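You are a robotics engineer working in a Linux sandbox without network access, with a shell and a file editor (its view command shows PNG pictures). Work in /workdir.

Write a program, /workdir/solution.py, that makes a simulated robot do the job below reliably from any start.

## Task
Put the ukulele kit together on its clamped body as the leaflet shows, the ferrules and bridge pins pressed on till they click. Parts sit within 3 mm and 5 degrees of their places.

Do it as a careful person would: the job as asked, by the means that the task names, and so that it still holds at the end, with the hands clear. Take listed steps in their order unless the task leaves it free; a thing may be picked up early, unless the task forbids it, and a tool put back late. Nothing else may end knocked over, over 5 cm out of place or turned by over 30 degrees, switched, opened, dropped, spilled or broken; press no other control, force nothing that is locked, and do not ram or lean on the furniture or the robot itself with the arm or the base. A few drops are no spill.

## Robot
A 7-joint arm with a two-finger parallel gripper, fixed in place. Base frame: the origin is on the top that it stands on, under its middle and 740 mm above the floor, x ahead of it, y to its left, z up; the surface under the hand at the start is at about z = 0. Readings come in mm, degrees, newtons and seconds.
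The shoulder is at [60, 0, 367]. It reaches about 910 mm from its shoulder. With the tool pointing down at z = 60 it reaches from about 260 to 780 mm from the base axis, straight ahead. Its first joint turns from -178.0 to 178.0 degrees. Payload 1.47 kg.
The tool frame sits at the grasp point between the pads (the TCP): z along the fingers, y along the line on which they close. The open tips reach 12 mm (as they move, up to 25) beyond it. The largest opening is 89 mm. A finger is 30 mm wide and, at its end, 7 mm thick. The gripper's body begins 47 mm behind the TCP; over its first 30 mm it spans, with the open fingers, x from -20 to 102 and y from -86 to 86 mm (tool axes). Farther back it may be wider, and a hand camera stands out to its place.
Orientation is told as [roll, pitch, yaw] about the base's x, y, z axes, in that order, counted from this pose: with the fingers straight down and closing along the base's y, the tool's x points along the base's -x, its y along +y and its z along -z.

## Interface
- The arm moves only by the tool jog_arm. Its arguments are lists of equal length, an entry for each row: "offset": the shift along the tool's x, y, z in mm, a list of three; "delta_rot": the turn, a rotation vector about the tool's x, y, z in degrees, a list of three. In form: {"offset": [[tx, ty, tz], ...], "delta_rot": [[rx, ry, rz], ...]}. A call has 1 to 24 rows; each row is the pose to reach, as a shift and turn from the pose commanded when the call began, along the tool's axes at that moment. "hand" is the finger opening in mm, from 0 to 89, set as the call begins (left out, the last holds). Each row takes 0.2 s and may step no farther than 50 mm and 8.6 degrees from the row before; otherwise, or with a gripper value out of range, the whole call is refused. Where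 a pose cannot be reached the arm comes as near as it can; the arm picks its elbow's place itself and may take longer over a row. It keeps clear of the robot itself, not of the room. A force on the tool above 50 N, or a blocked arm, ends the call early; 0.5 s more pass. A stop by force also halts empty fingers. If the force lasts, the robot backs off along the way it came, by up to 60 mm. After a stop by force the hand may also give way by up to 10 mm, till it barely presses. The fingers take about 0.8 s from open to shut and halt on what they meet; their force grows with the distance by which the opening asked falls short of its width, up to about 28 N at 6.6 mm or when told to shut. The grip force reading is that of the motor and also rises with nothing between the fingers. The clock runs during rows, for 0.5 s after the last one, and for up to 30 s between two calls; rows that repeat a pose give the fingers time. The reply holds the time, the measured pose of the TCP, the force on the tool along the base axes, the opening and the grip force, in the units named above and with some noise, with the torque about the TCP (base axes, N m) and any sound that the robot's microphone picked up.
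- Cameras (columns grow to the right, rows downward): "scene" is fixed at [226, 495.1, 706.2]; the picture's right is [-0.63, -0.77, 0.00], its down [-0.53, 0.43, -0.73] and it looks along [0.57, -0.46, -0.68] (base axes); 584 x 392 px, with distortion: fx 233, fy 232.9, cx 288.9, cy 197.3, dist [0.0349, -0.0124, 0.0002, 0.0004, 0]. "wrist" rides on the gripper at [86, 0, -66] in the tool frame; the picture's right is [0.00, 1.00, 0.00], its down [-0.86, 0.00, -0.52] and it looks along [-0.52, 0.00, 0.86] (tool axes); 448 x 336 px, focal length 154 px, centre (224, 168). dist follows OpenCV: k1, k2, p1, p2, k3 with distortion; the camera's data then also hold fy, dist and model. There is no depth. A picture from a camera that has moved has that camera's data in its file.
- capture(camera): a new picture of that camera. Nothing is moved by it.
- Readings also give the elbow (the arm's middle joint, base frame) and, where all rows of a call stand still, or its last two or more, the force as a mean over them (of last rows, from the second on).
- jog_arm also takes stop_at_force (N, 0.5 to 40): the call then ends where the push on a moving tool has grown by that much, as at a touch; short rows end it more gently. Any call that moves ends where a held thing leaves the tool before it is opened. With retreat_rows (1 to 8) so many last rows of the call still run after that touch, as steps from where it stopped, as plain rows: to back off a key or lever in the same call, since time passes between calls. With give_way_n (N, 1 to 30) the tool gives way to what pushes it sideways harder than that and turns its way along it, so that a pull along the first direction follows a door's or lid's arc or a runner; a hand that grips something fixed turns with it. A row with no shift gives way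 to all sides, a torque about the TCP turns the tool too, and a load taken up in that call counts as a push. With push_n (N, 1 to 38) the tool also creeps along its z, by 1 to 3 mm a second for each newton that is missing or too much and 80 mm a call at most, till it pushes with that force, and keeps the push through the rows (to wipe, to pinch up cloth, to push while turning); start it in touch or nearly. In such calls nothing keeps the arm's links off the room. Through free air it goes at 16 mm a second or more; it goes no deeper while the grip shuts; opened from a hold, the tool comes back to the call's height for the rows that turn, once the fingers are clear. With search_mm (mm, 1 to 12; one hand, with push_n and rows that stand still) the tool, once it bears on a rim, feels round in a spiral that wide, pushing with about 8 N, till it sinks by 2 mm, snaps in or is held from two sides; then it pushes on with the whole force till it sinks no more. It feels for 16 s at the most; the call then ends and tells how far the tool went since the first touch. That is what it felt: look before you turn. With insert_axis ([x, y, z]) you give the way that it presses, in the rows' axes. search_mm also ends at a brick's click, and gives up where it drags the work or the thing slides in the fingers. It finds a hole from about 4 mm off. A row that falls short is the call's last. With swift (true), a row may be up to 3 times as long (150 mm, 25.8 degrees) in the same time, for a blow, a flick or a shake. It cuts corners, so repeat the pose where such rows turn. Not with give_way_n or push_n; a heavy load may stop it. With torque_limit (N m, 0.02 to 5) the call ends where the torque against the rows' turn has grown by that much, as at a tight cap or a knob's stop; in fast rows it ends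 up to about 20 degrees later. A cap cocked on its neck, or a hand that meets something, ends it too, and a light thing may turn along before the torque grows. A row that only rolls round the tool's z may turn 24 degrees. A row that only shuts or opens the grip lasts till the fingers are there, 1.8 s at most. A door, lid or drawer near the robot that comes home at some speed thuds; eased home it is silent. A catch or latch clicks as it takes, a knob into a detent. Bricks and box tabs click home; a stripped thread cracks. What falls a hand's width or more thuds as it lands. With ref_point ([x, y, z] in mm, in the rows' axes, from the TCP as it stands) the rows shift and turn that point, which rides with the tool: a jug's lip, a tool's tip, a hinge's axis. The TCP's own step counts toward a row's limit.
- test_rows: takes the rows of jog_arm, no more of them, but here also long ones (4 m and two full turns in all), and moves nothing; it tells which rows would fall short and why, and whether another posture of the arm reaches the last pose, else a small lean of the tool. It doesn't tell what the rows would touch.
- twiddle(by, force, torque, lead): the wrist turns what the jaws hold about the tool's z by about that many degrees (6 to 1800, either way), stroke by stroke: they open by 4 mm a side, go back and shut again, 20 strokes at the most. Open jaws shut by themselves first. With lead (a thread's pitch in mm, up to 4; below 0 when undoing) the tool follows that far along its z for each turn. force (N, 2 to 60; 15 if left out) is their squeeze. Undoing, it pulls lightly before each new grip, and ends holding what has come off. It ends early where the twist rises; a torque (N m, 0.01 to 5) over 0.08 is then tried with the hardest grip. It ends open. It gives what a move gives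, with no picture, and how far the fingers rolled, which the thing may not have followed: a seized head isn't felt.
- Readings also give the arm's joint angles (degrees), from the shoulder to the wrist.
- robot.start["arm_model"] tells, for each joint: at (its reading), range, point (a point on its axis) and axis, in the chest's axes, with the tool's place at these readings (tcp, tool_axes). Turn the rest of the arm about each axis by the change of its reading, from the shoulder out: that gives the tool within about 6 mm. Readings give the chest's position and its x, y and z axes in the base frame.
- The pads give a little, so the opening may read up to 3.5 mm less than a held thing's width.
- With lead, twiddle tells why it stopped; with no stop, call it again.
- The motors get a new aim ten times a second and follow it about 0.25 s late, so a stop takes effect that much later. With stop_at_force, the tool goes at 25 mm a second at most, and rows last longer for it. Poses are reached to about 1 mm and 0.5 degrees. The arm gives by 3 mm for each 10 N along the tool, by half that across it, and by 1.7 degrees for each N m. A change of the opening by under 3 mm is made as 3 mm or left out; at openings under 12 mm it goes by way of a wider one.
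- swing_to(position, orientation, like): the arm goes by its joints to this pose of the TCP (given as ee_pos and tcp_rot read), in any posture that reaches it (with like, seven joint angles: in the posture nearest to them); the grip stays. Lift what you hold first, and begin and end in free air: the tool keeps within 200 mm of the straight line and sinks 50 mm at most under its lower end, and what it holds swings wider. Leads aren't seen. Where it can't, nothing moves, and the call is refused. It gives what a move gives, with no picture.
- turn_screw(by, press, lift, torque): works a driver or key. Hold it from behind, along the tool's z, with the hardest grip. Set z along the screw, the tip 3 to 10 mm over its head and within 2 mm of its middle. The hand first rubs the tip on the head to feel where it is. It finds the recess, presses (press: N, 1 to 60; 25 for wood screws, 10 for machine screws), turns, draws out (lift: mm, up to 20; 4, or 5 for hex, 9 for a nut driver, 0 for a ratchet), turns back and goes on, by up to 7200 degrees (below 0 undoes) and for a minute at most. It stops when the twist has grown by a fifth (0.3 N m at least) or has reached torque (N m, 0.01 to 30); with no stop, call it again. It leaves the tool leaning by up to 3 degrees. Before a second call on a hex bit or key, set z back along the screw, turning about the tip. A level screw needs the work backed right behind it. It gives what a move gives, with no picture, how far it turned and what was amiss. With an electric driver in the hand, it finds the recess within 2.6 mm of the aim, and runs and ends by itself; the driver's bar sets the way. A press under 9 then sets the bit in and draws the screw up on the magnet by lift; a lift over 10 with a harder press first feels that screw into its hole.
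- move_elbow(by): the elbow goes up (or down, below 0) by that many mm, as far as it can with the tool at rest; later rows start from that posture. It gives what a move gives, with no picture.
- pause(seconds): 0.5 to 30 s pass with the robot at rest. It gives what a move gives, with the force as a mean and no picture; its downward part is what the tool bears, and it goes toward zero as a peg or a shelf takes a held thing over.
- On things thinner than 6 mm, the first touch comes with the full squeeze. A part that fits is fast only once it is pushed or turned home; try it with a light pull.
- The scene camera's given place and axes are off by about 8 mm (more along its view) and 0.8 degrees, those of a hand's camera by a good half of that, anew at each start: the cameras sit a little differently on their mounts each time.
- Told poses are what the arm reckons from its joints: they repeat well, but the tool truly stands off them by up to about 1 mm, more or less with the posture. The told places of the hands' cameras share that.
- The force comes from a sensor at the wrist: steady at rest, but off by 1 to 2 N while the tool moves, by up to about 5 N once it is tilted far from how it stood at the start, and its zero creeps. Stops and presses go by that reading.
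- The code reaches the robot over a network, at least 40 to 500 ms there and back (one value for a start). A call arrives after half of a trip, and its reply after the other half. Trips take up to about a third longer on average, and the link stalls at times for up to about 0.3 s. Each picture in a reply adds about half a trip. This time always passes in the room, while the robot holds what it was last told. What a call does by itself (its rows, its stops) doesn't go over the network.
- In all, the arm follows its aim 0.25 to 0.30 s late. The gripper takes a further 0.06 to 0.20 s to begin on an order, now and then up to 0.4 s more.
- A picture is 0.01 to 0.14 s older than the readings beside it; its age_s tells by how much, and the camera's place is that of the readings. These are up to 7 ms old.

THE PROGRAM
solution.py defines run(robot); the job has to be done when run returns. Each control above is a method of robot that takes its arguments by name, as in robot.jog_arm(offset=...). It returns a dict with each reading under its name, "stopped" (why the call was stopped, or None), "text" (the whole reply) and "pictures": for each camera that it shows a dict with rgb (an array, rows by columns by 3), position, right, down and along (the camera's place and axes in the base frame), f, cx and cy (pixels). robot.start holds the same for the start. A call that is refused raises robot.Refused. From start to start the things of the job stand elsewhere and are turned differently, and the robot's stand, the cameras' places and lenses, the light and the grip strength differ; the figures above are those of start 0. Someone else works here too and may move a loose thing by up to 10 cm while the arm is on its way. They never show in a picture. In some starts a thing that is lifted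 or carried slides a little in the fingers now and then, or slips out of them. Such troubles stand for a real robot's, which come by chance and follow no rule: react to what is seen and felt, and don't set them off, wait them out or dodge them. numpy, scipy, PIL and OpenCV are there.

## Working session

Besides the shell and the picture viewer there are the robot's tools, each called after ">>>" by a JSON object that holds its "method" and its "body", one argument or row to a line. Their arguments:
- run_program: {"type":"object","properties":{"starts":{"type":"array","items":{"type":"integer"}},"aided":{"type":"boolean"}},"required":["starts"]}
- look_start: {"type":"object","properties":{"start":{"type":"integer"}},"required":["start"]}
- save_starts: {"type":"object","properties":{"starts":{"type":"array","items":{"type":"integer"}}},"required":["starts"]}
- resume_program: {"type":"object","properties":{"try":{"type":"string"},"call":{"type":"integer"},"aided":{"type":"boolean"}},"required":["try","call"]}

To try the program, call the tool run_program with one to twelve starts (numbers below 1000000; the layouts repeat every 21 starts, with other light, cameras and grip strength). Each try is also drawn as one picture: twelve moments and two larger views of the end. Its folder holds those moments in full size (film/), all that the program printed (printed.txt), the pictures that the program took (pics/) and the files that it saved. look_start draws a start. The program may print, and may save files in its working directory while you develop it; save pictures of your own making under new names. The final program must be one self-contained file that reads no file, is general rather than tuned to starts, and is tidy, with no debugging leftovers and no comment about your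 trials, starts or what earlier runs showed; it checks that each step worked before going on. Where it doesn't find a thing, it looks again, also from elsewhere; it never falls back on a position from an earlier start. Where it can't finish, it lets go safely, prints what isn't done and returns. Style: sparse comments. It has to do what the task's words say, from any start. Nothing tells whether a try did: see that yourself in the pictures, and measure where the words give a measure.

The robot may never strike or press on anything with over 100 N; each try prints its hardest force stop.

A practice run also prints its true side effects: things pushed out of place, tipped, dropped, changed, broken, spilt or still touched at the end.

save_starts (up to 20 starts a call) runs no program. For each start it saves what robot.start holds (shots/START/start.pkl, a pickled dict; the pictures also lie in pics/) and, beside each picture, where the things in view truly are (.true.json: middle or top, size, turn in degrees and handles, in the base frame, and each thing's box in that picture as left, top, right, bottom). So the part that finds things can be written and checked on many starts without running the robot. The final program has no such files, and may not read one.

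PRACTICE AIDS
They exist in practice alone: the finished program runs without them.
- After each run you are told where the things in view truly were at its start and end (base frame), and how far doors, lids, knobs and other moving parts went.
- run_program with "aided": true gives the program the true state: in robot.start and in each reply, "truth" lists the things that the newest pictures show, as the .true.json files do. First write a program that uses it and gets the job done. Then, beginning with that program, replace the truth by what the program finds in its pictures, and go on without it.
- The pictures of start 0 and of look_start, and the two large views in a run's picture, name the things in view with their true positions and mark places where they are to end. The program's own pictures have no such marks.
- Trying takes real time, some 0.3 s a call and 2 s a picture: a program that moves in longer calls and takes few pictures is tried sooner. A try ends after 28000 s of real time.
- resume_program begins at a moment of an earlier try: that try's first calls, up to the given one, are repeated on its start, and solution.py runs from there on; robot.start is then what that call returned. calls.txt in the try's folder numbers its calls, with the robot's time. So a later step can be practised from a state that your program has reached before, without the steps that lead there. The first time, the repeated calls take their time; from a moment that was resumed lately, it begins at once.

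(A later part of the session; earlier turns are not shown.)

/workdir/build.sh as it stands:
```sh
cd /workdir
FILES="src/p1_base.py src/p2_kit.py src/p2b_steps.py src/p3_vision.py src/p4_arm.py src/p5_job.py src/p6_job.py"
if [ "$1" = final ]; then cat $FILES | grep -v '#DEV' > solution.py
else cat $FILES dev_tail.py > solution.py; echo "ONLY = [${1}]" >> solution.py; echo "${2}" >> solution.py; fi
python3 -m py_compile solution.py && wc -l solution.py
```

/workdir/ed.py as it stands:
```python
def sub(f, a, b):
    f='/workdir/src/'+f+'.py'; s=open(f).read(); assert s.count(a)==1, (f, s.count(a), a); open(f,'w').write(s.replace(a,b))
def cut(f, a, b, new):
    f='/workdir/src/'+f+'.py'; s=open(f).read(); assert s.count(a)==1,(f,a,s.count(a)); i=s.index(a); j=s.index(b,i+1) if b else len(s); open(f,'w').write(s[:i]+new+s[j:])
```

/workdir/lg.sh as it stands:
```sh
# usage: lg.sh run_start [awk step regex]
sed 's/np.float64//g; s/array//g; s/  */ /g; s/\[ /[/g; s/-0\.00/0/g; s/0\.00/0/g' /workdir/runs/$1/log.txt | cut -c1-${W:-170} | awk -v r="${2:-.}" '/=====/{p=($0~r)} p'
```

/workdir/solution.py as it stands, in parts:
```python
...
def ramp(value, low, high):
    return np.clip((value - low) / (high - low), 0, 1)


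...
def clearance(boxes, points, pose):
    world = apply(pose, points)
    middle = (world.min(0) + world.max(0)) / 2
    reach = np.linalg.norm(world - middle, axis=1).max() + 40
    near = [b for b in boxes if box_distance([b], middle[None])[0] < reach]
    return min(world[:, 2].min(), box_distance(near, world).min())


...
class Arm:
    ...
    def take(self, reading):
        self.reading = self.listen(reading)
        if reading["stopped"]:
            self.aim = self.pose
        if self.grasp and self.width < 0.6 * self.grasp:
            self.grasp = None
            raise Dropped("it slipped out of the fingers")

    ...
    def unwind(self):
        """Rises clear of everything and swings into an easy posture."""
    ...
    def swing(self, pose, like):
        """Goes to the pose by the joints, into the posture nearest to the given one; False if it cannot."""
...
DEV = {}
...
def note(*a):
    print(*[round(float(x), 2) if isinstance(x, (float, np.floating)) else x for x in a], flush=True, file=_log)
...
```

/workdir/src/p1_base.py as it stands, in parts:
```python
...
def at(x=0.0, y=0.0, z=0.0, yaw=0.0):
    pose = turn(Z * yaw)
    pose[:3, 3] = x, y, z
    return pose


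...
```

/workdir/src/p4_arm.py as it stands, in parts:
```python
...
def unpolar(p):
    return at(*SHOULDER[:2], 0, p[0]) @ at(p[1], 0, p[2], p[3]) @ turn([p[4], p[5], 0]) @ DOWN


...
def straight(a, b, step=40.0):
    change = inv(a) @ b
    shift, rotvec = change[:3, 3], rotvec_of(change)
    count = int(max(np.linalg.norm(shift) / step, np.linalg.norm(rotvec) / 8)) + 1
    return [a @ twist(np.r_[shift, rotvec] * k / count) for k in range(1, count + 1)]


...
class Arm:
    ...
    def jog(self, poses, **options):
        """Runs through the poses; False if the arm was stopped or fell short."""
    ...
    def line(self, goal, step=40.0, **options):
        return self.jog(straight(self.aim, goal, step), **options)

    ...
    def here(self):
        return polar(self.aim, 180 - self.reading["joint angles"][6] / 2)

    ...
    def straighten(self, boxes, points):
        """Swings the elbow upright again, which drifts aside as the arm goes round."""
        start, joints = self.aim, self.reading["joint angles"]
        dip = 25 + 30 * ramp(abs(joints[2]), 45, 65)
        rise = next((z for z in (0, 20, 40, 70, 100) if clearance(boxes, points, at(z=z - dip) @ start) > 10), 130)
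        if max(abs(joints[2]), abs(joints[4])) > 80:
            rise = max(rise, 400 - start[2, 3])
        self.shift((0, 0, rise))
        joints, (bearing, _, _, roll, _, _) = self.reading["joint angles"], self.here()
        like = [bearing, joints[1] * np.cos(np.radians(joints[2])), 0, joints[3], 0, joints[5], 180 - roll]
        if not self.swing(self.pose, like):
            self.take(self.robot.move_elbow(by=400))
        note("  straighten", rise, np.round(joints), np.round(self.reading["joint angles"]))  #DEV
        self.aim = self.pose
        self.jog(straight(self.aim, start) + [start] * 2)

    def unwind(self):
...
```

>>> {"method": "run_program", "body": {
  "starts": [112,113,114,115,116,117,118,119,120,121,122,123]
}}

```text
start 112: the program ran to its end; ended at 1469 s after 919 calls; force stops 0; side effects: none; picture: runs/045_start112/film.png
truly, at the start (base frame, mm): ukulele neck middle [411.0, 487.0, 31.0], turned -88.0 degrees; fretboard middle [96.0, 330.0, 15.0], turned -87.0 degrees; bridge middle [183.0, 613.0, 5.0], turned 3.0 degrees; carved rosette middle [265.0, 643.0, 6.0], turned -73.0 degrees; bone nut middle [374.0, -156.0, 18.0], turned -18.0 degrees; bone saddle middle [411.0, -167.0, 19.0], turned -18.0 degrees; brass ferrule middle [308.0, -113.0, 18.0], turned -108.0 degrees; brass ferrule middle [296.0, -151.0, 18.0], turned -108.0 degrees; bridge pin middle [270.0, -101.0, 14.0], turned -108.0 degrees; brass ferrule middle [342.0, -124.0, 18.0], turned -108.0 degrees; bridge pin middle [258.0, -139.0, 14.0], turned -108.0 degrees; brass ferrule middle [330.0, -162.0, 18.0], turned -108.0 degrees; leaflet middle [592.0, 198.0, 133.0], turned -92.0 degrees; parts holder middle [319.0, -138.0,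 8.0], turned -108.0 degrees; neck rest middle [411.0, 484.0, 14.0], turned -88.0 degrees
truly, at the end (base frame, mm): ukulele neck middle [280.0, 361.0, 51.0], turned -90.0 degrees; fretboard middle [280.0, 289.0, 69.0], turned -90.0 degrees; bridge middle [280.0, 41.0, 71.0], turned -90.0 degrees; carved rosette middle [280.0, 148.0, 65.0], turned -119.0 degrees; bone nut middle [280.0, 397.0, 71.0], turned -90.0 degrees; brass ferrule middle [296.0, 485.0, 64.0], turned 4.0 degrees; brass ferrule middle [262.0, 485.0, 64.0], turned -21.0 degrees; brass ferrule middle [296.0, 443.0, 64.0], turned -19.0 degrees; brass ferrule middle [262.0, 443.0, 64.0], turned 39.0 degrees; neck rest middle [411.0, 484.0, 14.0], turned -88.0 degrees; fretboard rest middle [96.0, 331.0, 6.0], turned -87.0 degrees
ferrule 1 - it slipped out of the fingers
ferrule 4 - it slipped out of the fingers
The ukulele is put together.

start 113: the program ran to its end; ended at 1310 s after 869 calls; force stops 0; side effects: none; picture: runs/045_start113/film.png
truly, at the start (base frame, mm): ukulele neck middle [395.0, 526.0, 31.0], turned -92.0 degrees; fretboard middle [127.0, 379.0, 15.0], turned -94.0 degrees; bridge middle [143.0, 561.0, 5.0], turned -30.0 degrees; carved rosette middle [230.0, 633.0, 6.0], turned -124.0 degrees; bone nut middle [454.0, -109.0, 18.0], turned -4.0 degrees; bone saddle middle [492.0, -111.0, 19.0], turned -4.0 degrees; brass ferrule middle [380.0, -83.0, 18.0], turned -94.0 degrees; brass ferrule middle [377.0, -123.0, 18.0], turned -94.0 degrees; brass ferrule middle [413.0, -126.0, 18.0], turned -94.0 degrees; parts holder middle [396.0, -105.0, 8.0], turned -94.0 degrees; mug middle [620.0, -290.0, 48.0], turned 0.0 degrees
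truly, at the end (base frame, mm): ukulele neck middle [280.0, 360.0, 51.0], turned -90.0 degrees; fretboard middle [281.0, 288.0, 69.0], turned -90.0 degrees; bridge middle [280.0, 40.0, 71.0], turned -90.0 degrees; carved rosette middle [280.0, 148.0, 65.0], turned -150.0 degrees; bone nut middle [281.0, 395.0, 71.0], turned -90.0 degrees; bone saddle middle [281.0, 48.0, 76.0], turned -90.0 degrees; brass ferrule middle [297.0, 484.0, 64.0], turned -15.0 degrees; brass ferrule middle [263.0, 483.0, 64.0], turned -8.0 degrees; brass ferrule middle [297.0, 442.0, 64.0], turned -15.0 degrees; brass ferrule middle [263.0, 441.0, 64.0], turned -21.0 degrees; fretboard rest middle [127.0, 380.0, 6.0], turned -94.0 degrees; neck rest middle [395.0, 523.0, 14.0], turned -92.0 degrees; leaflet middle [595.0, 332.0, 133.0], turned -95.0 degrees
The ukulele is put together.

start 114: the program ran to its end; ended at 1410 s after 913 calls; force stops 0; side effects: none; picture: runs/045_start114/film.png
truly, at the start (base frame, mm): ukulele neck middle [569.0, 48.0, 31.0], turned -135.0 degrees; fretboard middle [325.0, 136.0, 15.0], turned -144.0 degrees; bridge middle [485.0, 310.0, 5.0], turned -62.0 degrees; carved rosette middle [632.0, 271.0, 6.0], turned -136.0 degrees; bone nut middle [225.0, -363.0, 18.0], turned -14.0 degrees; bone saddle middle [262.0, -372.0, 19.0], turned -14.0 degrees; brass ferrule middle [156.0, -325.0, 18.0], turned -104.0 degrees; brass ferrule middle [146.0, -364.0, 18.0], turned -104.0 degrees; brass ferrule middle [191.0, -334.0, 18.0], turned -104.0 degrees; brass ferrule middle [181.0, -373.0, 18.0], turned -104.0 degrees; parts holder middle [169.0, -349.0, 8.0], turned -104.0 degrees; leaflet middle [617.0, -222.0, 133.0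], turned -139.0 degrees
truly, at the end (base frame, mm): ukulele neck middle [453.0, 57.0, 51.0], turned -135.0 degrees; fretboard middle [401.0, 6.0, 69.0], turned -135.0 degrees; bridge middle [227.0, -169.0, 71.0], turned -135.0 degrees; carved rosette middle [303.0, -93.0, 65.0], turned 165.0 degrees; bone nut middle [478.0, 82.0, 71.0], turned -135.0 degrees; bone saddle middle [232.0, -163.0, 76.0], turned -135.0 degrees; brass ferrule middle [552.0, 132.0, 64.0], turned -7.0 degrees; brass ferrule middle [528.0, 156.0, 64.0], turned -9.0 degrees; brass ferrule middle [522.0, 102.0, 64.0], turned -23.0 degrees; brass ferrule middle [498.0, 127.0, 64.0], turned -16.0 degrees; neck rest middle [567.0, 46.0, 14.0], turned -135.0 degrees; fretboard rest middle [326.0, 137.0, 6.0], turned -144.0 degrees; leaflet middle [617.0, -222.0, 133.0], turned -139.0 degrees
The ukulele is put together.

start 115: the program ran to its end; ended at 1431 s after 893 calls; force stops 0; side effects: none; picture: runs/045_start115/film.png
truly, at the start (base frame, mm): ukulele neck middle [622.0, 98.0, 31.0], turned -135.0 degrees; fretboard middle [233.0, 97.0, 15.0], turned -141.0 degrees; bridge middle [456.0, 290.0, 5.0], turned -54.0 degrees; carved rosette middle [551.0, 276.0, 6.0], turned -163.0 degrees; leaflet middle [620.0, -173.0, 133.0], turned -137.0 degrees; neck rest middle [620.0, 96.0, 14.0], turned -135.0 degrees; fretboard rest middle [235.0, 98.0, 6.0], turned -141.0 degrees
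truly, at the end (base frame, mm): ukulele neck middle [454.0, 58.0, 51.0], turned -135.0 degrees; fretboard middle [402.0, 7.0, 69.0], turned -135.0 degrees; bridge middle [227.0, -169.0, 71.0], turned -135.0 degrees; carved rosette middle [303.0, -94.0, 65.0], turned 135.0 degrees; bone nut middle [478.0, 85.0, 71.0], turned -135.0 degrees; bone saddle middle [232.0, -165.0, 76.0], turned -135.0 degrees; brass ferrule middle [553.0, 133.0, 64.0], turned -51.0 degrees; brass ferrule middle [529.0, 157.0, 64.0], turned -30.0 degrees; brass ferrule middle [523.0, 103.0, 64.0], turned -46.0 degrees; brass ferrule middle [499.0, 127.0, 64.0], turned -38.0 degrees; neck rest middle [620.0, 96.0, 14.0], turned -135.0 degrees; fretboard rest middle [235.0, 98.0, 6.0], turned -141.0 degrees; leaflet middle [620.0, -173.0, 133.0], turned -137.0 degrees
The ukulele is put together.

start 116: the program ran to its end; ended at 1470 s after 958 calls; force stops 0; side effects: none; picture: runs/045_start116/film.png
truly, at the start (base frame, mm): ukulele neck middle [465.0, -474.0, 31.0], turned 133.0 degrees; fretboard middle [531.0, -153.0, 15.0], turned 128.0 degrees; bridge middle [688.0, -286.0, 5.0], turned -99.0 degrees; carved rosette middle [727.0, -451.0, 6.0], turned 117.0 degrees; bone nut middle [180.0, 68.0, 18.0], turned -137.0 degrees; bone saddle middle [152.0, 42.0, 19.0], turned -137.0 degrees; bridge pin middle [304.0, 157.0, 14.0], turned 133.0 degrees; bridge pin middle [277.0, 186.0, 14.0], turned 133.0 degrees; bridge pin middle [278.0, 132.0, 14.0], turned 133.0 degrees
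truly, at the end (base frame, mm): ukulele neck middle [481.0, -311.0, 51.0], turned 135.0 degrees; fretboard middle [430.0, -260.0, 69.0], turned 135.0 degrees; bridge middle [255.0, -85.0, 71.0], turned 135.0 degrees; carved rosette middle [331.0, -161.0, 65.0], turned -48.0 degrees; bone nut middle [506.0, -336.0, 71.0], turned -45.0 degrees; bone saddle middle [261.0, -90.0, 76.0], turned 135.0 degrees; brass ferrule middle [556.0, -410.0, 64.0], turned 59.0 degrees; brass ferrule middle [580.0, -387.0, 64.0], turned 64.0 degrees; brass ferrule middle [526.0, -381.0, 64.0], turned 67.0 degrees; brass ferrule middle [551.0, -357.0, 64.0], turned 66.0 degrees; neck rest middle [464.0, -472.0, 14.0], turned 133.0 degrees; leaflet middle [200.0, -485.0, 133.0], turned 138.0 degrees; fretboard rest middle [532.0, -154.0, 6.0], turned 128.0 degrees
The ukulele is put together.

start 117: the program ran to its end; ended at 1312 s after 903 calls; force stops 0; side effects: none; picture: runs/045_start117/film.png
truly, at the start (base frame, mm): ukulele neck middle [588.0, 42.0, 31.0], turned -136.0 degrees; fretboard middle [345.0, 166.0, 15.0], turned -149.0 degrees; bridge middle [482.0, 333.0, 5.0], turned -31.0 degrees; carved rosette middle [531.0, 241.0, 6.0], turned -156.0 degrees; bone nut middle [124.0, -335.0, 18.0], turned -35.0 degrees; bone saddle middle [155.0, -356.0, 19.0], turned -35.0 degrees; brass ferrule middle [73.0, -275.0, 18.0], turned -125.0 degrees; bridge pin middle [-13.0, -265.0, 14.0], turned -125.0 degrees; brass ferrule middle [50.0, -308.0, 18.0], turned -125.0 degrees; brass ferrule middle [102.0, -295.0, 18.0], turned -125.0 degrees; brass ferrule middle [79.0, -328.0, 18.0], turned -125.0 degrees; leaflet middle [657.0, -181.0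, 133.0], turned -129.0 degrees; neck rest middle [586.0, 40.0, 14.0], turned -136.0 degrees; fretboard rest middle [346.0, 166.0, 6.0], turned -149.0 degrees
truly, at the end (base frame, mm): ukulele neck middle [453.0, 56.0, 51.0], turned -135.0 degrees; fretboard middle [402.0, 5.0, 69.0], turned -135.0 degrees; bridge middle [227.0, -169.0, 71.0], turned -135.0 degrees; carved rosette middle [303.0, -93.0, 65.0], turned 164.0 degrees; bone nut middle [479.0, 80.0, 71.0], turned -135.0 degrees; bone saddle middle [233.0, -163.0, 76.0], turned -135.0 degrees; brass ferrule middle [552.0, 132.0, 64.0], turned -16.0 degrees; brass ferrule middle [528.0, 156.0, 64.0], turned -6.0 degrees; brass ferrule middle [523.0, 102.0, 64.0], turned -37.0 degrees; brass ferrule middle [499.0, 126.0, 64.0], turned -23.0 degrees; neck rest middle [586.0, 40.0, 14.0], turned -136.0 degrees; fretboard rest middle [346.0, 166.0, 6.0], turned -149.0 degrees; leaflet middle [657.0, -181.0, 133.0], turned -129.0 degrees
The ukulele is put together.

start 118: the program ran to its end; ended at 1467 s after 1002 calls; force stops 0; side effects: none; picture: runs/045_start118/film.png
truly, at the start (base frame, mm): ukulele neck middle [383.0, -38.0, 31.0], turned -94.0 degrees; fretboard middle [97.0, -241.0, 15.0], turned -88.0 degrees; bridge middle [172.0, -10.0, 5.0], turned -21.0 degrees; carved rosette middle [248.0, 72.0, 6.0], turned -95.0 degrees; bone nut middle [294.0, -665.0, 18.0], turned 9.0 degrees; bone saddle middle [332.0, -659.0, 19.0], turned 9.0 degrees; brass ferrule middle [216.0, -658.0, 18.0], turned -81.0 degrees; brass ferrule middle [222.0, -697.0, 18.0], turned -81.0 degrees; brass ferrule middle [251.0, -652.0, 18.0], turned -81.0 degrees; brass ferrule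 middle [258.0, -691.0, 18.0], turned -81.0 degrees; parts holder middle [237.0, -674.0, 8.0], turned -81.0 degrees
truly, at the end (base frame, mm): ukulele neck middle [281.0, -188.0, 51.0], turned -90.0 degrees; fretboard middle [281.0, -260.0, 69.0], turned -90.0 degrees; bridge middle [279.0, -509.0, 71.0], turned -90.0 degrees; carved rosette middle [280.0, -402.0, 65.0], turned 150.0 degrees; bone nut middle [280.0, -152.0, 71.0], turned 90.0 degrees; bone saddle middle [280.0, -502.0, 76.0], turned -90.0 degrees; brass ferrule middle [298.0, -65.0, 64.0], turned -15.0 degrees; brass ferrule middle [264.0, -65.0, 64.0], turned -120.0 degrees; brass ferrule middle [298.0, -107.0, 64.0], turned -21.0 degrees; brass ferrule middle [264.0, -107.0, 64.0], turned -66.0 degrees; neck rest middle [383.0, -40.0, 14.0], turned -94.0 degrees; fretboard rest middle [97.0, -240.0, 6.0], turned -88.0 degrees; leaflet middle [572.0, -270.0, 133.0], turned -94.0 degrees
fretboard - the hand met something on its way
fretboard - the fretboard is not where it was
The ukulele is put together.

start 119: the program ran to its end; ended at 1639 s after 1093 calls; force stops 0; side effects: none; picture: runs/045_start119/film.png
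truly, at the start (base frame, mm): ukulele neck middle [376.0, 31.0, 31.0], turned -91.0 degrees; fretboard middle [140.0, -222.0, 15.0], turned -92.0 degrees; bridge middle [201.0, 14.0, 5.0], turned 1.0 degrees; carved rosette middle [217.0, 125.0, 6.0], turned -117.0 degrees; bone nut middle [282.0, -621.0, 18.0], turned 38.0 degrees; bone saddle middle [312.0, -598.0, 19.0], turned 38.0 degrees; brass ferrule middle [234.0, -683.0, 18.0], turned -52.0 degrees; brass ferrule middle [238.0, -629.0, 18.0], turned -52.0 degrees; brass ferrule middle [263.0, -661.0, 18.0], turned -52.0 degrees; leaflet middle [580.0, -194.0, 133.0], turned -95.0 degrees; neck rest middle [376.0, 29.0, 14.0], turned -91.0 degrees
truly, at the end (base frame, mm): ukulele neck middle [280.0, -139.0, 51.0], turned -90.0 degrees; fretboard middle [280.0, -212.0, 69.0], turned -90.0 degrees; bridge middle [279.0, -459.0, 71.0], turned -90.0 degrees; carved rosette middle [280.0, -352.0, 65.0], turned 120.0 degrees; bone nut middle [281.0, -104.0, 71.0], turned 89.0 degrees; bone saddle middle [280.0, -452.0, 76.0], turned -90.0 degrees; brass ferrule middle [297.0, -16.0, 64.0], turned 7.0 degrees; brass ferrule middle [263.0, -16.0, 64.0], turned -53.0 degrees; brass ferrule middle [297.0, -58.0, 64.0], turned 24.0 degrees; brass ferrule middle [263.0, -58.0, 64.0], turned -51.0 degrees; neck rest middle [376.0, 29.0, 14.0], turned -91.0 degrees; fretboard rest middle [140.0, -220.0, 6.0], turned -92.0 degrees; leaflet middle [580.0, -194.0, 133.0], turned -95.0 degrees
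bridge - it slipped out of the fingers
The ukulele is put together.

start 120: the program ran to its end; ended at 1467 s after 871 calls; force stops 0; side effects: none; picture: runs/045_start120/film.png
truly, at the start (base frame, mm): ukulele neck middle [652.0, 115.0, 31.0], turned -134.0 degrees; fretboard middle [360.0, 163.0, 15.0], turned -101.0 degrees; bridge middle [505.0, 273.0, 5.0], turned -72.0 degrees; carved rosette middle [577.0, 235.0, 6.0], turned -132.0 degrees; bone nut middle [220.0, -361.0, 18.0], turned -37.0 degrees; bone saddle middle [251.0, -384.0, 19.0], turned -37.0 degrees; brass ferrule middle [172.0, -299.0, 18.0], turned -127.0 degrees; brass ferrule middle [147.0, -331.0, 18.0], turned -127.0 degrees; brass ferrule middle [200.0, -321.0, 18.0], turned -127.0 degrees; brass ferrule middle [176.0, -353.0, 18.0], turned -127.0 degrees; neck rest middle [650.0, 113.0, 14.0], turned -134.0 degrees
truly, at the end (base frame, mm): ukulele neck middle [453.0, 57.0, 51.0], turned -135.0 degrees; fretboard middle [402.0, 6.0, 69.0], turned -135.0 degrees; bridge middle [227.0, -169.0, 71.0], turned -135.0 degrees; carved rosette middle [302.0, -93.0, 65.0], turned -165.0 degrees; bone nut middle [478.0, 83.0, 71.0], turned -135.0 degrees; bone saddle middle [232.0, -165.0, 76.0], turned -135.0 degrees; brass ferrule middle [552.0, 133.0, 64.0], turned -40.0 degrees; brass ferrule middle [528.0, 157.0, 64.0], turned -30.0 degrees; brass ferrule middle [523.0, 103.0, 64.0], turned -46.0 degrees; brass ferrule middle [498.0, 127.0, 64.0], turned -52.0 degrees; neck rest middle [650.0, 113.0, 14.0], turned -134.0 degrees; fretboard rest middle [360.0, 164.0, 6.0], turned -101.0 degrees
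The ukulele is put together.

start 121: the program ran to its end; ended at 1291 s after 868 calls; force stops 0; side effects: none; picture: runs/045_start121/film.png
truly, at the start (base frame, mm): ukulele neck middle [647.0, -385.0, 31.0], turned -176.0 degrees; fretboard middle [495.0, -94.0, 15.0], turned -177.0 degrees; bridge middle [733.0, -53.0, 5.0], turned -57.0 degrees; carved rosette middle [682.0, -167.0, 6.0], turned 174.0 degrees; bone nut middle [91.0, -433.0, 18.0], turned -66.0 degrees; bone saddle middle [106.0, -468.0, 19.0], turned -66.0 degrees; brass ferrule middle [78.0, -356.0, 18.0], turned -156.0 degrees; brass ferrule middle [42.0, -372.0, 18.0], turned -156.0 degrees; brass ferrule middle [93.0, -389.0, 18.0], turned -156.0 degrees; bridge pin middle [25.0, -336.0, 14.0], turned -156.0 degrees; brass ferrule middle [56.0, -405.0, 18.0], turned -156.0 degrees; fretboard rest middle [497.0, -94.0, 6.0], turned -177.0 degrees
truly, at the end (base frame, mm): ukulele neck middle [560.0, -281.0, 51.0], turned 180.0 degrees; fretboard middle [488.0, -281.0, 69.0], turned 180.0 degrees; bridge middle [241.0, -280.0, 71.0], turned -180.0 degrees; carved rosette middle [348.0, -280.0, 65.0], turned 150.0 degrees; bone nut middle [596.0, -280.0, 71.0], turned 180.0 degrees; bone saddle middle [249.0, -280.0, 76.0], turned -180.0 degrees; bridge pin middle [234.0, -273.0, 75.0], turned -120.0 degrees; brass ferrule middle [683.0, -298.0, 64.0], turned -82.0 degrees; bridge pin middle [234.0, -259.0, 75.0], turned -105.0 degrees; brass ferrule middle [684.0, -264.0, 64.0], turned -90.0 degrees; bridge pin middle [234.0, -301.0, 75.0], turned -120.0 degrees; brass ferrule middle [641.0, -298.0, 64.0], turned -106.0 degrees; bridge pin middle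 [234.0, -287.0, 75.0], turned -120.0 degrees; brass ferrule middle [642.0, -264.0, 64.0], turned -90.0 degrees; neck rest middle [644.0, -385.0, 14.0], turned -176.0 degrees; leaflet middle [515.0, -576.0, 133.0], turned -179.0 degrees
The ukulele is put together.

start 122: the program ran to its end; ended at 1335 s after 918 calls; force stops 0; side effects: none; picture: runs/045_start122/film.png
truly, at the start (base frame, mm): ukulele neck middle [561.0, 24.0, 31.0], turned -128.0 degrees; fretboard middle [333.0, 76.0, 15.0], turned -137.0 degrees; bridge middle [318.0, 214.0, 5.0], turned -40.0 degrees; carved rosette middle [440.0, 200.0, 6.0], turned -157.0 degrees; bone nut middle [105.0, -429.0, 18.0], turned -53.0 degrees; bone saddle middle [128.0, -459.0, 19.0], turned -53.0 degrees; brass ferrule middle [75.0, -356.0, 18.0], turned -143.0 degrees; brass ferrule middle [43.0, -380.0, 18.0], turned -143.0 degrees; brass ferrule middle [97.0, -385.0, 18.0], turned -143.0 degrees; brass ferrule middle [65.0, -409.0, 18.0], turned -143.0 degrees; fretboard rest middle [334.0, 77.0, 6.0], turned -137.0 degrees; neck rest middle [559.0, 22.0, 14.0], turned -128.0 degrees
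truly, at the end (base frame, mm): ukulele neck middle [382.0, -14.0, 51.0], turned -135.0 degrees; fretboard middle [331.0, -65.0, 69.0], turned -135.0 degrees; bridge middle [156.0, -240.0, 71.0], turned -135.0 degrees; carved rosette middle [232.0, -164.0, 65.0], turned 134.0 degrees; bone nut middle [407.0, 11.0, 71.0], turned -135.0 degrees; bone saddle middle [162.0, -235.0, 76.0], turned -135.0 degrees; brass ferrule middle [482.0, 62.0, 64.0], turned -45.0 degrees; brass ferrule middle [457.0, 86.0, 64.0], turned -38.0 degrees; brass ferrule middle [452.0, 32.0, 64.0], turned -50.0 degrees; brass ferrule middle [428.0, 56.0, 64.0], turned -52.0 degrees; neck rest middle [559.0, 22.0, 14.0], turned -128.0 degrees; fretboard rest middle [334.0, 77.0, 6.0], turned -137.0 degrees; leaflet middle [497.0, -335.0, 133.0], turned -130.0 degrees
neck - it slipped out of the fingers
The ukulele is put together.

start 123: the program ran to its end; ended at 1726 s after 1076 calls; force stops 0; side effects: none; picture: runs/045_start123/film.png
truly, at the start (base frame, mm): ukulele neck middle [654.0, 97.0, 31.0], turned -132.0 degrees; fretboard middle [306.0, 157.0, 15.0], turned -146.0 degrees; bridge middle [443.0, 266.0, 5.0], turned -39.0 degrees; carved rosette middle [613.0, 278.0, 6.0], turned -144.0 degrees; bone nut middle [131.0, -388.0, 18.0], turned -70.0 degrees; bone saddle middle [144.0, -424.0, 19.0], turned -70.0 degrees; leaflet middle [589.0, -241.0, 133.0], turned -141.0 degrees
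truly, at the end (base frame, mm): ukulele neck middle [452.0, 57.0, 51.0], turned -135.0 degrees; fretboard middle [402.0, 6.0, 69.0], turned -135.0 degrees; bridge middle [227.0, -169.0, 71.0], turned -135.0 degrees; carved rosette middle [303.0, -93.0, 65.0], turned -75.0 degrees; bone nut middle [478.0, 83.0, 71.0], turned -135.0 degrees; bone saddle middle [232.0, -163.0, 76.0], turned -135.0 degrees; brass ferrule middle [552.0, 133.0, 64.0], turned -55.0 degrees; bridge pin middle [207.0, -159.0, 75.0], turned -90.0 degrees; brass ferrule middle [527.0, 157.0, 64.0], turned -56.0 degrees; brass ferrule middle [522.0, 103.0, 64.0], turned -79.0 degrees; brass ferrule middle [498.0, 127.0, 64.0], turned -104.0 degrees; neck rest middle [652.0, 95.0, 14.0], turned -132.0 degrees; fretboard rest middle [308.0, 158.0, 6.0], turned -146.0 degrees; leaflet middle [589.0, -241.0, 133.0], turned -141.0 degrees
ferrule 4 - it slipped out of the fingers
rosette - it slipped out of the fingers
rosette - it slipped out of the fingers
The ukulele is put together.
```

```bash
cd /workdir; W=190 sh lg.sh 045_start118 '= fretboard' | grep -v push | head -24; echo; for s in 112 113 114 115 116 117 118 119 120 121 122 123; do echo "$s clicks $(grep -c 'snap\|click' runs/045_start$s/log.txt) thuds $(grep -c thud runs/045_start$s/log.txt) stops $(grep '!!' runs/045_start$s/log.txt | grep -v 'short\|snap\|thud\|click' | wc -l) unwind $(grep -c unwind runs/045_start$s/log.txt)"; done; W=150 sh lg.sh 045_start112 '= check'; W=150 sh lg.sh 045_start116 '= (check|rosette)' | grep -v push
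```

```text
===== fretboard 543.6
spot fretboard ((1.8), ([96.89, -241.52, 17.82]), -89, 0)
choose 1.42 (-8.6, 0, 5.1, 0, 40, 0, 0, None) 0 [-81.00 233.00 39.00 172.00 0 -8.00] [-48.00 334.00 91.00 138.00 0 -8.00] 
 straighten 334.03 [-14.00 -71.00 -34.00 141.00 -26.00 108.00 55.00] [-88.00 -51.00 4.00 143.00 4.00 96.00 4.00]
 !! 568.4 [] stopped in row 3: the arm was blocked (arm near the robot's body); the 50.0 [96.6, -191.1, 373.6]
 !! 569.3 [] stopped in row 2: the arm was blocked (arm near the robot's body); the 50.0 [96.6, -191.0, 373.9]
TROUBLE the hand met something on its way
 !! 573.0 [] stopped in row 2: the arm was blocked (arm near the robot's body); the 58.1 [96.6, -191.0, 373.9]
 straighten 0 [-104.00 -50 53.00 170 33.00 52.00 74.00] [-71.00 -36.00 11.00 172.00 -7.00 46.00 103.00]
spot fretboard ((1.54), ([103.56, -241.63, 17.98]), -91, 0)
choose 1.41 (-8.6, 0, 5.1, 0, 40, 0, 0, None) 0 [-79.00 234.00 39.00 168.00 0 -8.00] [-48.00 334.00 91.00 138.00 0 -8.00] 
 straighten 333.87 [-14.00 -69.00 -34.00 141.00 -25.00 107.00 58.00] [-88.00 -51.00 6.00 143.00 5.00 95.00 8.00]
source 0.49 0.28 589 [0.76 -2.12 -0.92 0 0 0.64] [101.42 -242.34 17.06]
TROUBLE the fretboard is not where it was
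spot fretboard ((1.84), ([97.54, -241.62, 17.35]), -88, 0)
choose 1.42 (-8.6, 0, 5.1, 0, 40, 0, 0, None) 0 [-81.00 233.00 38.00 172.00 0 -8.00] [-48.00 334.00 91.00 138.00 0 -8.00] 
source 0.96 0.95 590 [0.71 0.17 -0.43 0 0 0.03] [97.73 -242.33 16.92]
at [-0.02 0.42 -0.22 -0.02 0 -0.16] [-0.10 -0.80 0.30]
closed 39.4 27.7 [-0.30 -0.90 0.30]
in hand 0.88 302 [-0.11 -0.20 -0.17 0.02 -0.25 0]
in hand 0.9 302 [0.01 -0.01 0.02 0.04 0.03 -0.02]
socket 0.88 212 [0.30 0.22 0.30] [-1.38 -0.29 0.32 0.03 0.05 -0.08]
settled [0 0] [-0.04 -0.10 0.36 0.12 0.17 0.08]
in hand 0.85 302 [-0.04 0 -0.05 0.04 -0.11 -0.09]

112 clicks 8 thuds 2 stops 0 unwind 2
113 clicks 8 thuds 0 stops 0 unwind 1
114 clicks 8 thuds 0 stops 0 unwind 3
115 clicks 8 thuds 0 stops 0 unwind 2
116 clicks 8 thuds 0 stops 0 unwind 2
117 clicks 8 thuds 0 stops 0 unwind 3
118 clicks 8 thuds 0 stops 3 unwind 3
119 clicks 8 thuds 0 stops 1 unwind 3
120 clicks 8 thuds 0 stops 0 unwind 1
121 clicks 8 thuds 0 stops 0 unwind 1
122 clicks 8 thuds 0 stops 1 unwind 1
123 clicks 8 thuds 0 stops 3 unwind 1
===== check 1422.9
in place nut 0.91 232 [-0.46 -0.22 -0.13 0.02 -0.04 0.10] 0
in place rosette 1.0 94 [0.05 -0.09 -0.18 0 0 0] 0.71
in place saddle 0.9 242 [-0.04 0 0.14 -0.01 0 -0.40] 0
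head 0.91 150 [-0.27 -0.99 0.82 0.01 -0.01 0.28] []
===== rosette 808.2
spot rosette ((1.88), ([727.08, -450.31, 11.21]), 147, 0)
choose 10.58 (0, 0, 5.2, 180, 53.8, 0, 0, None) 150 [-34.00 802.00 33.00 331.00 0 -32.00] [-31.00 318.00 92.00 166.00 0 -32.00] 
choose 7.84 (0, 0, 5.2, 0, 53.8, 0, 0.0, None) 180 [-34.00 802.00 33.00 182.00 0 32.00] True 
source 1.0 0.82 60 [0.35 -0.08 -0.49 0 0 0] [727.17 -450.65 10.72]
at [0.39 0.20 -0.07 0 0 0] [-0.40 0.10 -0.30]
closed 53.9 27.5 [-0.30 0.20 -0.10]
 straighten 20 [7.00 8.00 -39.00 146.00 13.00 61.00 2.00] [-33.00 6.00 0 146.00 8.00 60 7.00]
in hand 0.78 50 [-0.88 0.02 0 -0.11 -0.37 0.40]
in hand 0.9 52 [0.36 -0.22 0 0.11 1.07 -0.39]
socket 0.94 386 [0.05 0.04 0.05] [0.18 0 0.31 0.05 -0.01 -0.04]
gauge -0.3 [-0.50 -0.50 0.60]
settled [0 0] [0.31 -0.07 0.28 0.30 0.09 0.17]
down [-0.05 -0.08 1.50 -0.13 -0.08 0.20] [0.14 -0.28 0.80]
down [-0.12 -0.04 1.50 -0.13 -0.08 -0.30] [-0.07 -0.21 0.10]
down [-0.27 -0.04 1.50 -0.13 -0.08 -0.30] [-0.21 0.07 0.50]
press 6 0.0 -0.32
in place rosette 1.0 26 [0.19 0.34 -0.11 0 0 0] -3.12
===== check 1423.6
 straighten 0 [0 53.00 -40 77.00 8.00 78.00 -56.00] [-20 46.00 -10 77.00 -15.00 79.00 -43.00]
in place nut 0.99 232 [0.39 0.37 0.04 0.01 -0.05 0.16] 0
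in place rosette 0.9 120 [-0.32 0.73 0.02 0 0 0] -2.76
in place saddle 0.98 244 [0.05 0.29 0.24 0 0 -0.02] 0
head 0.91 150 [0.79 0.49 0.41 0.01 -0.02 -0.14] []
```

```bash
cd /workdir; grep -h 'straighten [1-9][0-9][0-9]' runs/0{28,29,32,35,45}_*/log.txt | cut -c1-150 | wc -l; grep -c 'straighten [1-9][0-9][0-9]' runs/0{35,45}_*/log.txt | grep -v ':0'; grep -l 'blocked' runs/*/log.txt; cat > e1.py <<'EOF'
from ed import *
cut('p4_arm', '''        if max(abs(joints[2]), abs(joints[4])) > 80:
''', '''        like = [bearing''', '''        stops = [start, at(z=rise) @ start]
        if max(abs(joints[2]), abs(joints[4])) > 80:
            bearing, radius, height, *attitude = self.here()
            stops[1:] = at(z=130) @ start, unpolar([bearing, max(radius, 280), max(height + 130, 400), *attitude])
        for stop in stops[1:]:
            self.line(stop)
        joints, (bearing, _, _, roll, _, _) = self.reading["joint angles"], self.here()
''')
sub('p4_arm', '''        self.jog(straight(self.aim, start) + [start] * 2)
''', '''        self.jog([row for a, b in zip([self.aim, *stops[-2:0:-1]], stops[-2::-1]) for row in straight(a, b)] + [start] * 2)
''')
EOF
python3 e1.py; grep -n -A22 'def straighten' src/p4_arm.py
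```

```text
148
runs/035_start102/log.txt:3
runs/035_start103/log.txt:4
runs/035_start106/log.txt:4
runs/035_start107/log.txt:1
runs/035_start108/log.txt:1
runs/035_start109/log.txt:2
runs/035_start110/log.txt:3
runs/045_start112/log.txt:2
runs/045_start115/log.txt:5
runs/045_start117/log.txt:3
runs/045_start118/log.txt:4
runs/045_start119/log.txt:5
runs/045_start120/log.txt:3
runs/045_start123/log.txt:5
runs/019_start8/log.txt
runs/025_start36/log.txt
runs/028_start52/log.txt
runs/029_start97/log.txt
runs/029_start98/log.txt
runs/034_start92/log.txt
runs/045_start118/log.txt
321:    def straighten(self, boxes, points):
322-        """Swings the elbow upright again, which drifts aside as the arm goes round."""
323-        start, joints = self.aim, self.reading["joint angles"]
324-        dip = 25 + 30 * ramp(abs(joints[2]), 45, 65)
325-        rise = next((z for z in (0, 20, 40, 70, 100) if clearance(boxes, points, at(z=z - dip) @ start) > 10), 130)
326-        stops = [start, at(z=rise) @ start]
327-        if max(abs(joints[2]), abs(joints[4])) > 80:
328-            bearing, radius, height, *attitude = self.here()
329-            stops[1:] = at(z=130) @ start, unpolar([bearing, max(radius, 280), max(height + 130, 400), *attitude])
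330-        for stop in stops[1:]:
331-            self.line(stop)
332-        joints, (bearing, _, _, roll, _, _) = self.reading["joint angles"], self.here()
333-        like = [bearing, joints[1] * np.cos(np.radians(joints[2])), 0, joints[3], 0, joints[5], 180 - roll]
334-        if not self.swing(self.pose, like):
335-            self.take(self.robot.move_elbow(by=400))
336-        note("  straighten", rise, np.round(joints), np.round(self.reading["joint angles"]))  #DEV
337-        self.aim = self.pose
338-        self.jog([row for a, b in zip([self.aim, *stops[-2:0:-1]], stops[-2::-1]) for row in straight(a, b)] + [start] * 2)
339-
340-    def unwind(self):
341-        """Rises clear of everything and swings into an easy posture."""
342-        bearing, radius, height, *_ = self.here()
343-        self.shift((0, 0, max(200 - height, 0)))
```

```bash
cd /workdir; grep -h -B1 'blocked' runs/0{28,29,34}_*/log.txt | cut -c1-170; cat > e1.py <<'EOF'
from ed import *
cut('p4_arm', '''        start, joints = self.aim, self.reading["joint angles"]
        dip =''', '''    def unwind(self):''', '''        start, joints, (bearing, radius, height, *attitude) = self.aim, self.reading["joint angles"], self.here()
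        dip = 25 + 30 * ramp(abs(joints[2]), 45, 65)
        rise = next((z for z in (0, 20, 40, 70, 100) if clearance(boxes, points, at(z=z - dip) @ start) > 10), 130)
        stops = [at(z=rise) @ start]
        if max(abs(joints[2]), abs(joints[4])) > 80:
            stops = [at(z=max(rise, 200 - height)) @ start,
                     unpolar([bearing, max(radius, 280), max(height + rise, 400), *attitude])]
        for stop in stops:
            self.line(stop)
        joints, (bearing, _, _, roll, _, _) = self.reading["joint angles"], self.here()
        like = [bearing, joints[1] * np.cos(np.radians(joints[2])), 0, joints[3], 0, joints[5], 180 - roll]
        if not self.swing(self.pose, like):
            self.take(self.robot.move_elbow(by=400))
        note("  straighten", rise, len(stops), np.round(joints), np.round(self.reading["joint angles"]))  #DEV
        self.aim = self.pose
        back = [self.aim, *stops[:-1], start]
        self.jog([row for a, b in zip(back, back[1:]) for row in straight(a, b)] + [start] * 2)

''')
EOF
python3 e1.py; sh build.sh final; grep -c DEV solution.py; awk 'length>125' solution.py | wc -l; awk 'length>120' solution.py | wc -l; python3 -m pyflakes solution.py 2>&1 | head; python3 - <<'EOF'
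import ast,re
src=open('/workdir/solution.py').read(); t=ast.parse(src)
names=[]
for n in ast.walk(t):
    if isinstance(n,(ast.FunctionDef,ast.ClassDef)): names.append(n.name)
for n in t.body:
    if isinstance(n,ast.Assign):
        for x in ast.walk(n.targets[0]):
            if isinstance(x,ast.Name): names.append(x.id)
    if isinstance(n,(ast.Import,ast.ImportFrom)): names+= [a.asname or a.name for a in n.names]
print([n for n in names if len(re.findall(r'\b'+n+r'\b',src))<2])
# locals assigned but never read
for f in ast.walk(t):
    if isinstance(f,ast.FunctionDef):
        st={x.id for x in ast.walk(f) if isinstance(x,ast.Name) and isinstance(x.ctx,ast.Store)}|{a.arg for a in f.args.args}
        ld={x.id for x in ast.walk(f) if isinstance(x,ast.Name) and isinstance(x.ctx,ast.Load)}
        u=st-ld-{'_','self'}
        if u: print(f.name,u)
EOF
awk 'length>120{print NR": "$0}' solution.py
```

```text
choose 4.3 (-8.6, 0, 4.7, 180, 40, 0, 0, None) 0 [ 33.00 206.00  38.00 186.00   0.00  -4.00] [  2.00 348.00  91.00 223.00  -0.00  -4.00] 
  !! 587.6 [] stopped in row 18: the arm was blocked (arm near the robot's body); th 50.4 [225.6, 107.4, 82.4]
--
choose 1.42 (-8.6, 0, 5.1, 0, 40, 0, 0, None) 0 [-81.00 232.00  39.00 173.00   0.00  -8.00] [-49.00 332.00  91.00 139.00  -0.00  -8.00] 
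  !! 1006.6 [] stopped in row 1: the arm was blocked (arm near the robot's body); the 49.9 [94.5, -191.6, 65.8]
--
choose 1.9 (-8.6, 0, 5.1, 0, 40, 0, 0, None) 0 [-69.00 225.00  39.00 158.00   0.00  -8.00] [-42.00 297.00  91.00 132.00  -0.00  -8.00] 
  !! 714.6 [] stopped in row 1: the arm was blocked (arm near the robot's body); the 49.6 [139.7, -200.3, 67.7]
--
make out [270.60 -18.56  12.00] 0 None []
  !! 599.2 [] stopped in row 1: the arm was blocked (arm near the robot's body); the 88.8 [255.9, -76.3, 70.2]
0
8
24
python3.13: No module named pyflakes
281:     return join(block(half_x, half_y, height, 1.5), path(oblong(-half_x, half_x, half_y), 0, 1.5, beyond=DARKER, rim=True))
373:               [box((-15, 15), (-42, 42), (-9, 0))], 360, both_ways(0, 0, 7.5, 90, 29.5) + both_ways(0, 0, 7.5, 0, 84, 3),
389: FERRULE_SHELL = join(lathe([(0, 0), (5.3, 0), (5.95, -1.2), (5.95, -7.5)], 20), lathe([(6.8, -8), (6.8, -9), (0, -9)], 20))
438:         return Part(part.name, slab(height / 2, width / 2, thickness), outline, part.tone, thickness, boxes, 180, grips, spare)
463:     inverted(FERRULE._replace(edges=join(FERRULE_SHELL, ring(0, 0, -9, 3, 16, inward=True, face=-Z, beyond=DARKER, rim=True))),
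476:     overturned(BRIDGE, BRIDGE_BLANK, [Grip(0, y, 8, yaw, 29.5, -10, 0, (-28, 78)) for y, yaw in ((36, 90), (-36, 270))]),
499:                                  for depth, lean, cost in ((14, 20, 0), (8, 0, 5)) for yaw, side in ((0, 1), (180, -1))],
728:     return Fit(pose, good / max(count, 1), close, count, np.sqrt(np.diag(np.linalg.inv(normal)))[:6], twist(state[7:13]))
837:     grey = view.sample(view.rgb.mean(2), apply(pose, radii[..., None] * np.c_[np.cos(angles), np.sin(angles), 0 * angles]))
846:     score = np.max([np.hypot(cv2.filter2D(grey, -1, wave.real), cv2.filter2D(grey, -1, wave.imag)) for grey in greys], 0)
1293:         return [b for other in self.known(name) if self.thing(other)[0].tone in ("bone", "brass") for b in self.boxes_of(other)]
1308:         clear = (options[k][1] for cost, k in ranked if cost < np.inf and clearance(boxes, points, options[k][1]) > room)
1394:             fit = refine(LEAFLET.edges, self.screened(views, LEAFLET.name), pose @ facing, (15, 15, 0.5, 0.3, 0.1, 5), (12,) + WIDE)
1405:             rolled = [refine(part.edges, views, guess @ at(z=-10) @ turn(X * roll) @ at(z=10), ROLLED, (8,) + WIDE, middle)
1430:                 found.append((score + fit.share, fit.pose @ at(yaw=carving_angle(seeing[-1], fit.pose) if part is ROSETTE else 0)))
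1491:         for b in sorted((b for b in boxes if min(b.half[:2]) > 14 and b.pose[2, 2] > 0.99 and top_of(b) < 78), key=top_of):
1541:         spots = sorted((apply(self.body, (x, y, -65)) for x, y in SURVEY_SPOTS), key=lambda s: np.linalg.norm(s - trail[0]))
1650:                     again = sum(gap(pick, other)[0] < 15 and abs(pick[:3, 1] @ other[:3, 1]) > 0.8 for other in self.missed)
1795:             if cost < np.inf and all(end[0] > 80 and np.hypot(*(spots - end[:2]).T).min() < 30 for end in strip[[0, -1]]):
1845:                 for (k, spot), yaw, lean in itertools.product(enumerate(spots), range(0, 360, 20), (0, 10, -10, 25, -25, 45, 60))]
1851:                            and all(clearance(boxes, hand, at(*part_way + 0.5 * Z) @ tool) > 0.8 for part_way in way)], 0.5):
1994:                                        swings if swung else np.arange(-10, 10.1, 2 if length > 150 else 5) if length > 60 else (0,))
1995:             guesses = [(np.linalg.norm([x, z, swing / 4]), start @ at(x, 0, z) @ turn(Y * swing)) for x, z, swing in slides]
2028:             fit = max([fit] + [refine(step.socket, views, base @ at(x, y), spread, pivot=pivot) for x, y in disc(2.5, 6)[1:]],Sorry: IndentationError: expected an indented block after 'except' statement on line 1323 (solution.py, line 1324)Traceback (most recent call last):
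  File "<stdin>", line 2, in <module>
    return compile(source, filename, mode, flags,
                   _feature_version=feature_version, optimize=optimize)
  File "<unknown>", line 1324
    return False
    ^^^^^^
IndentationError: expected an indented block after 'except' statement on line 1323
```

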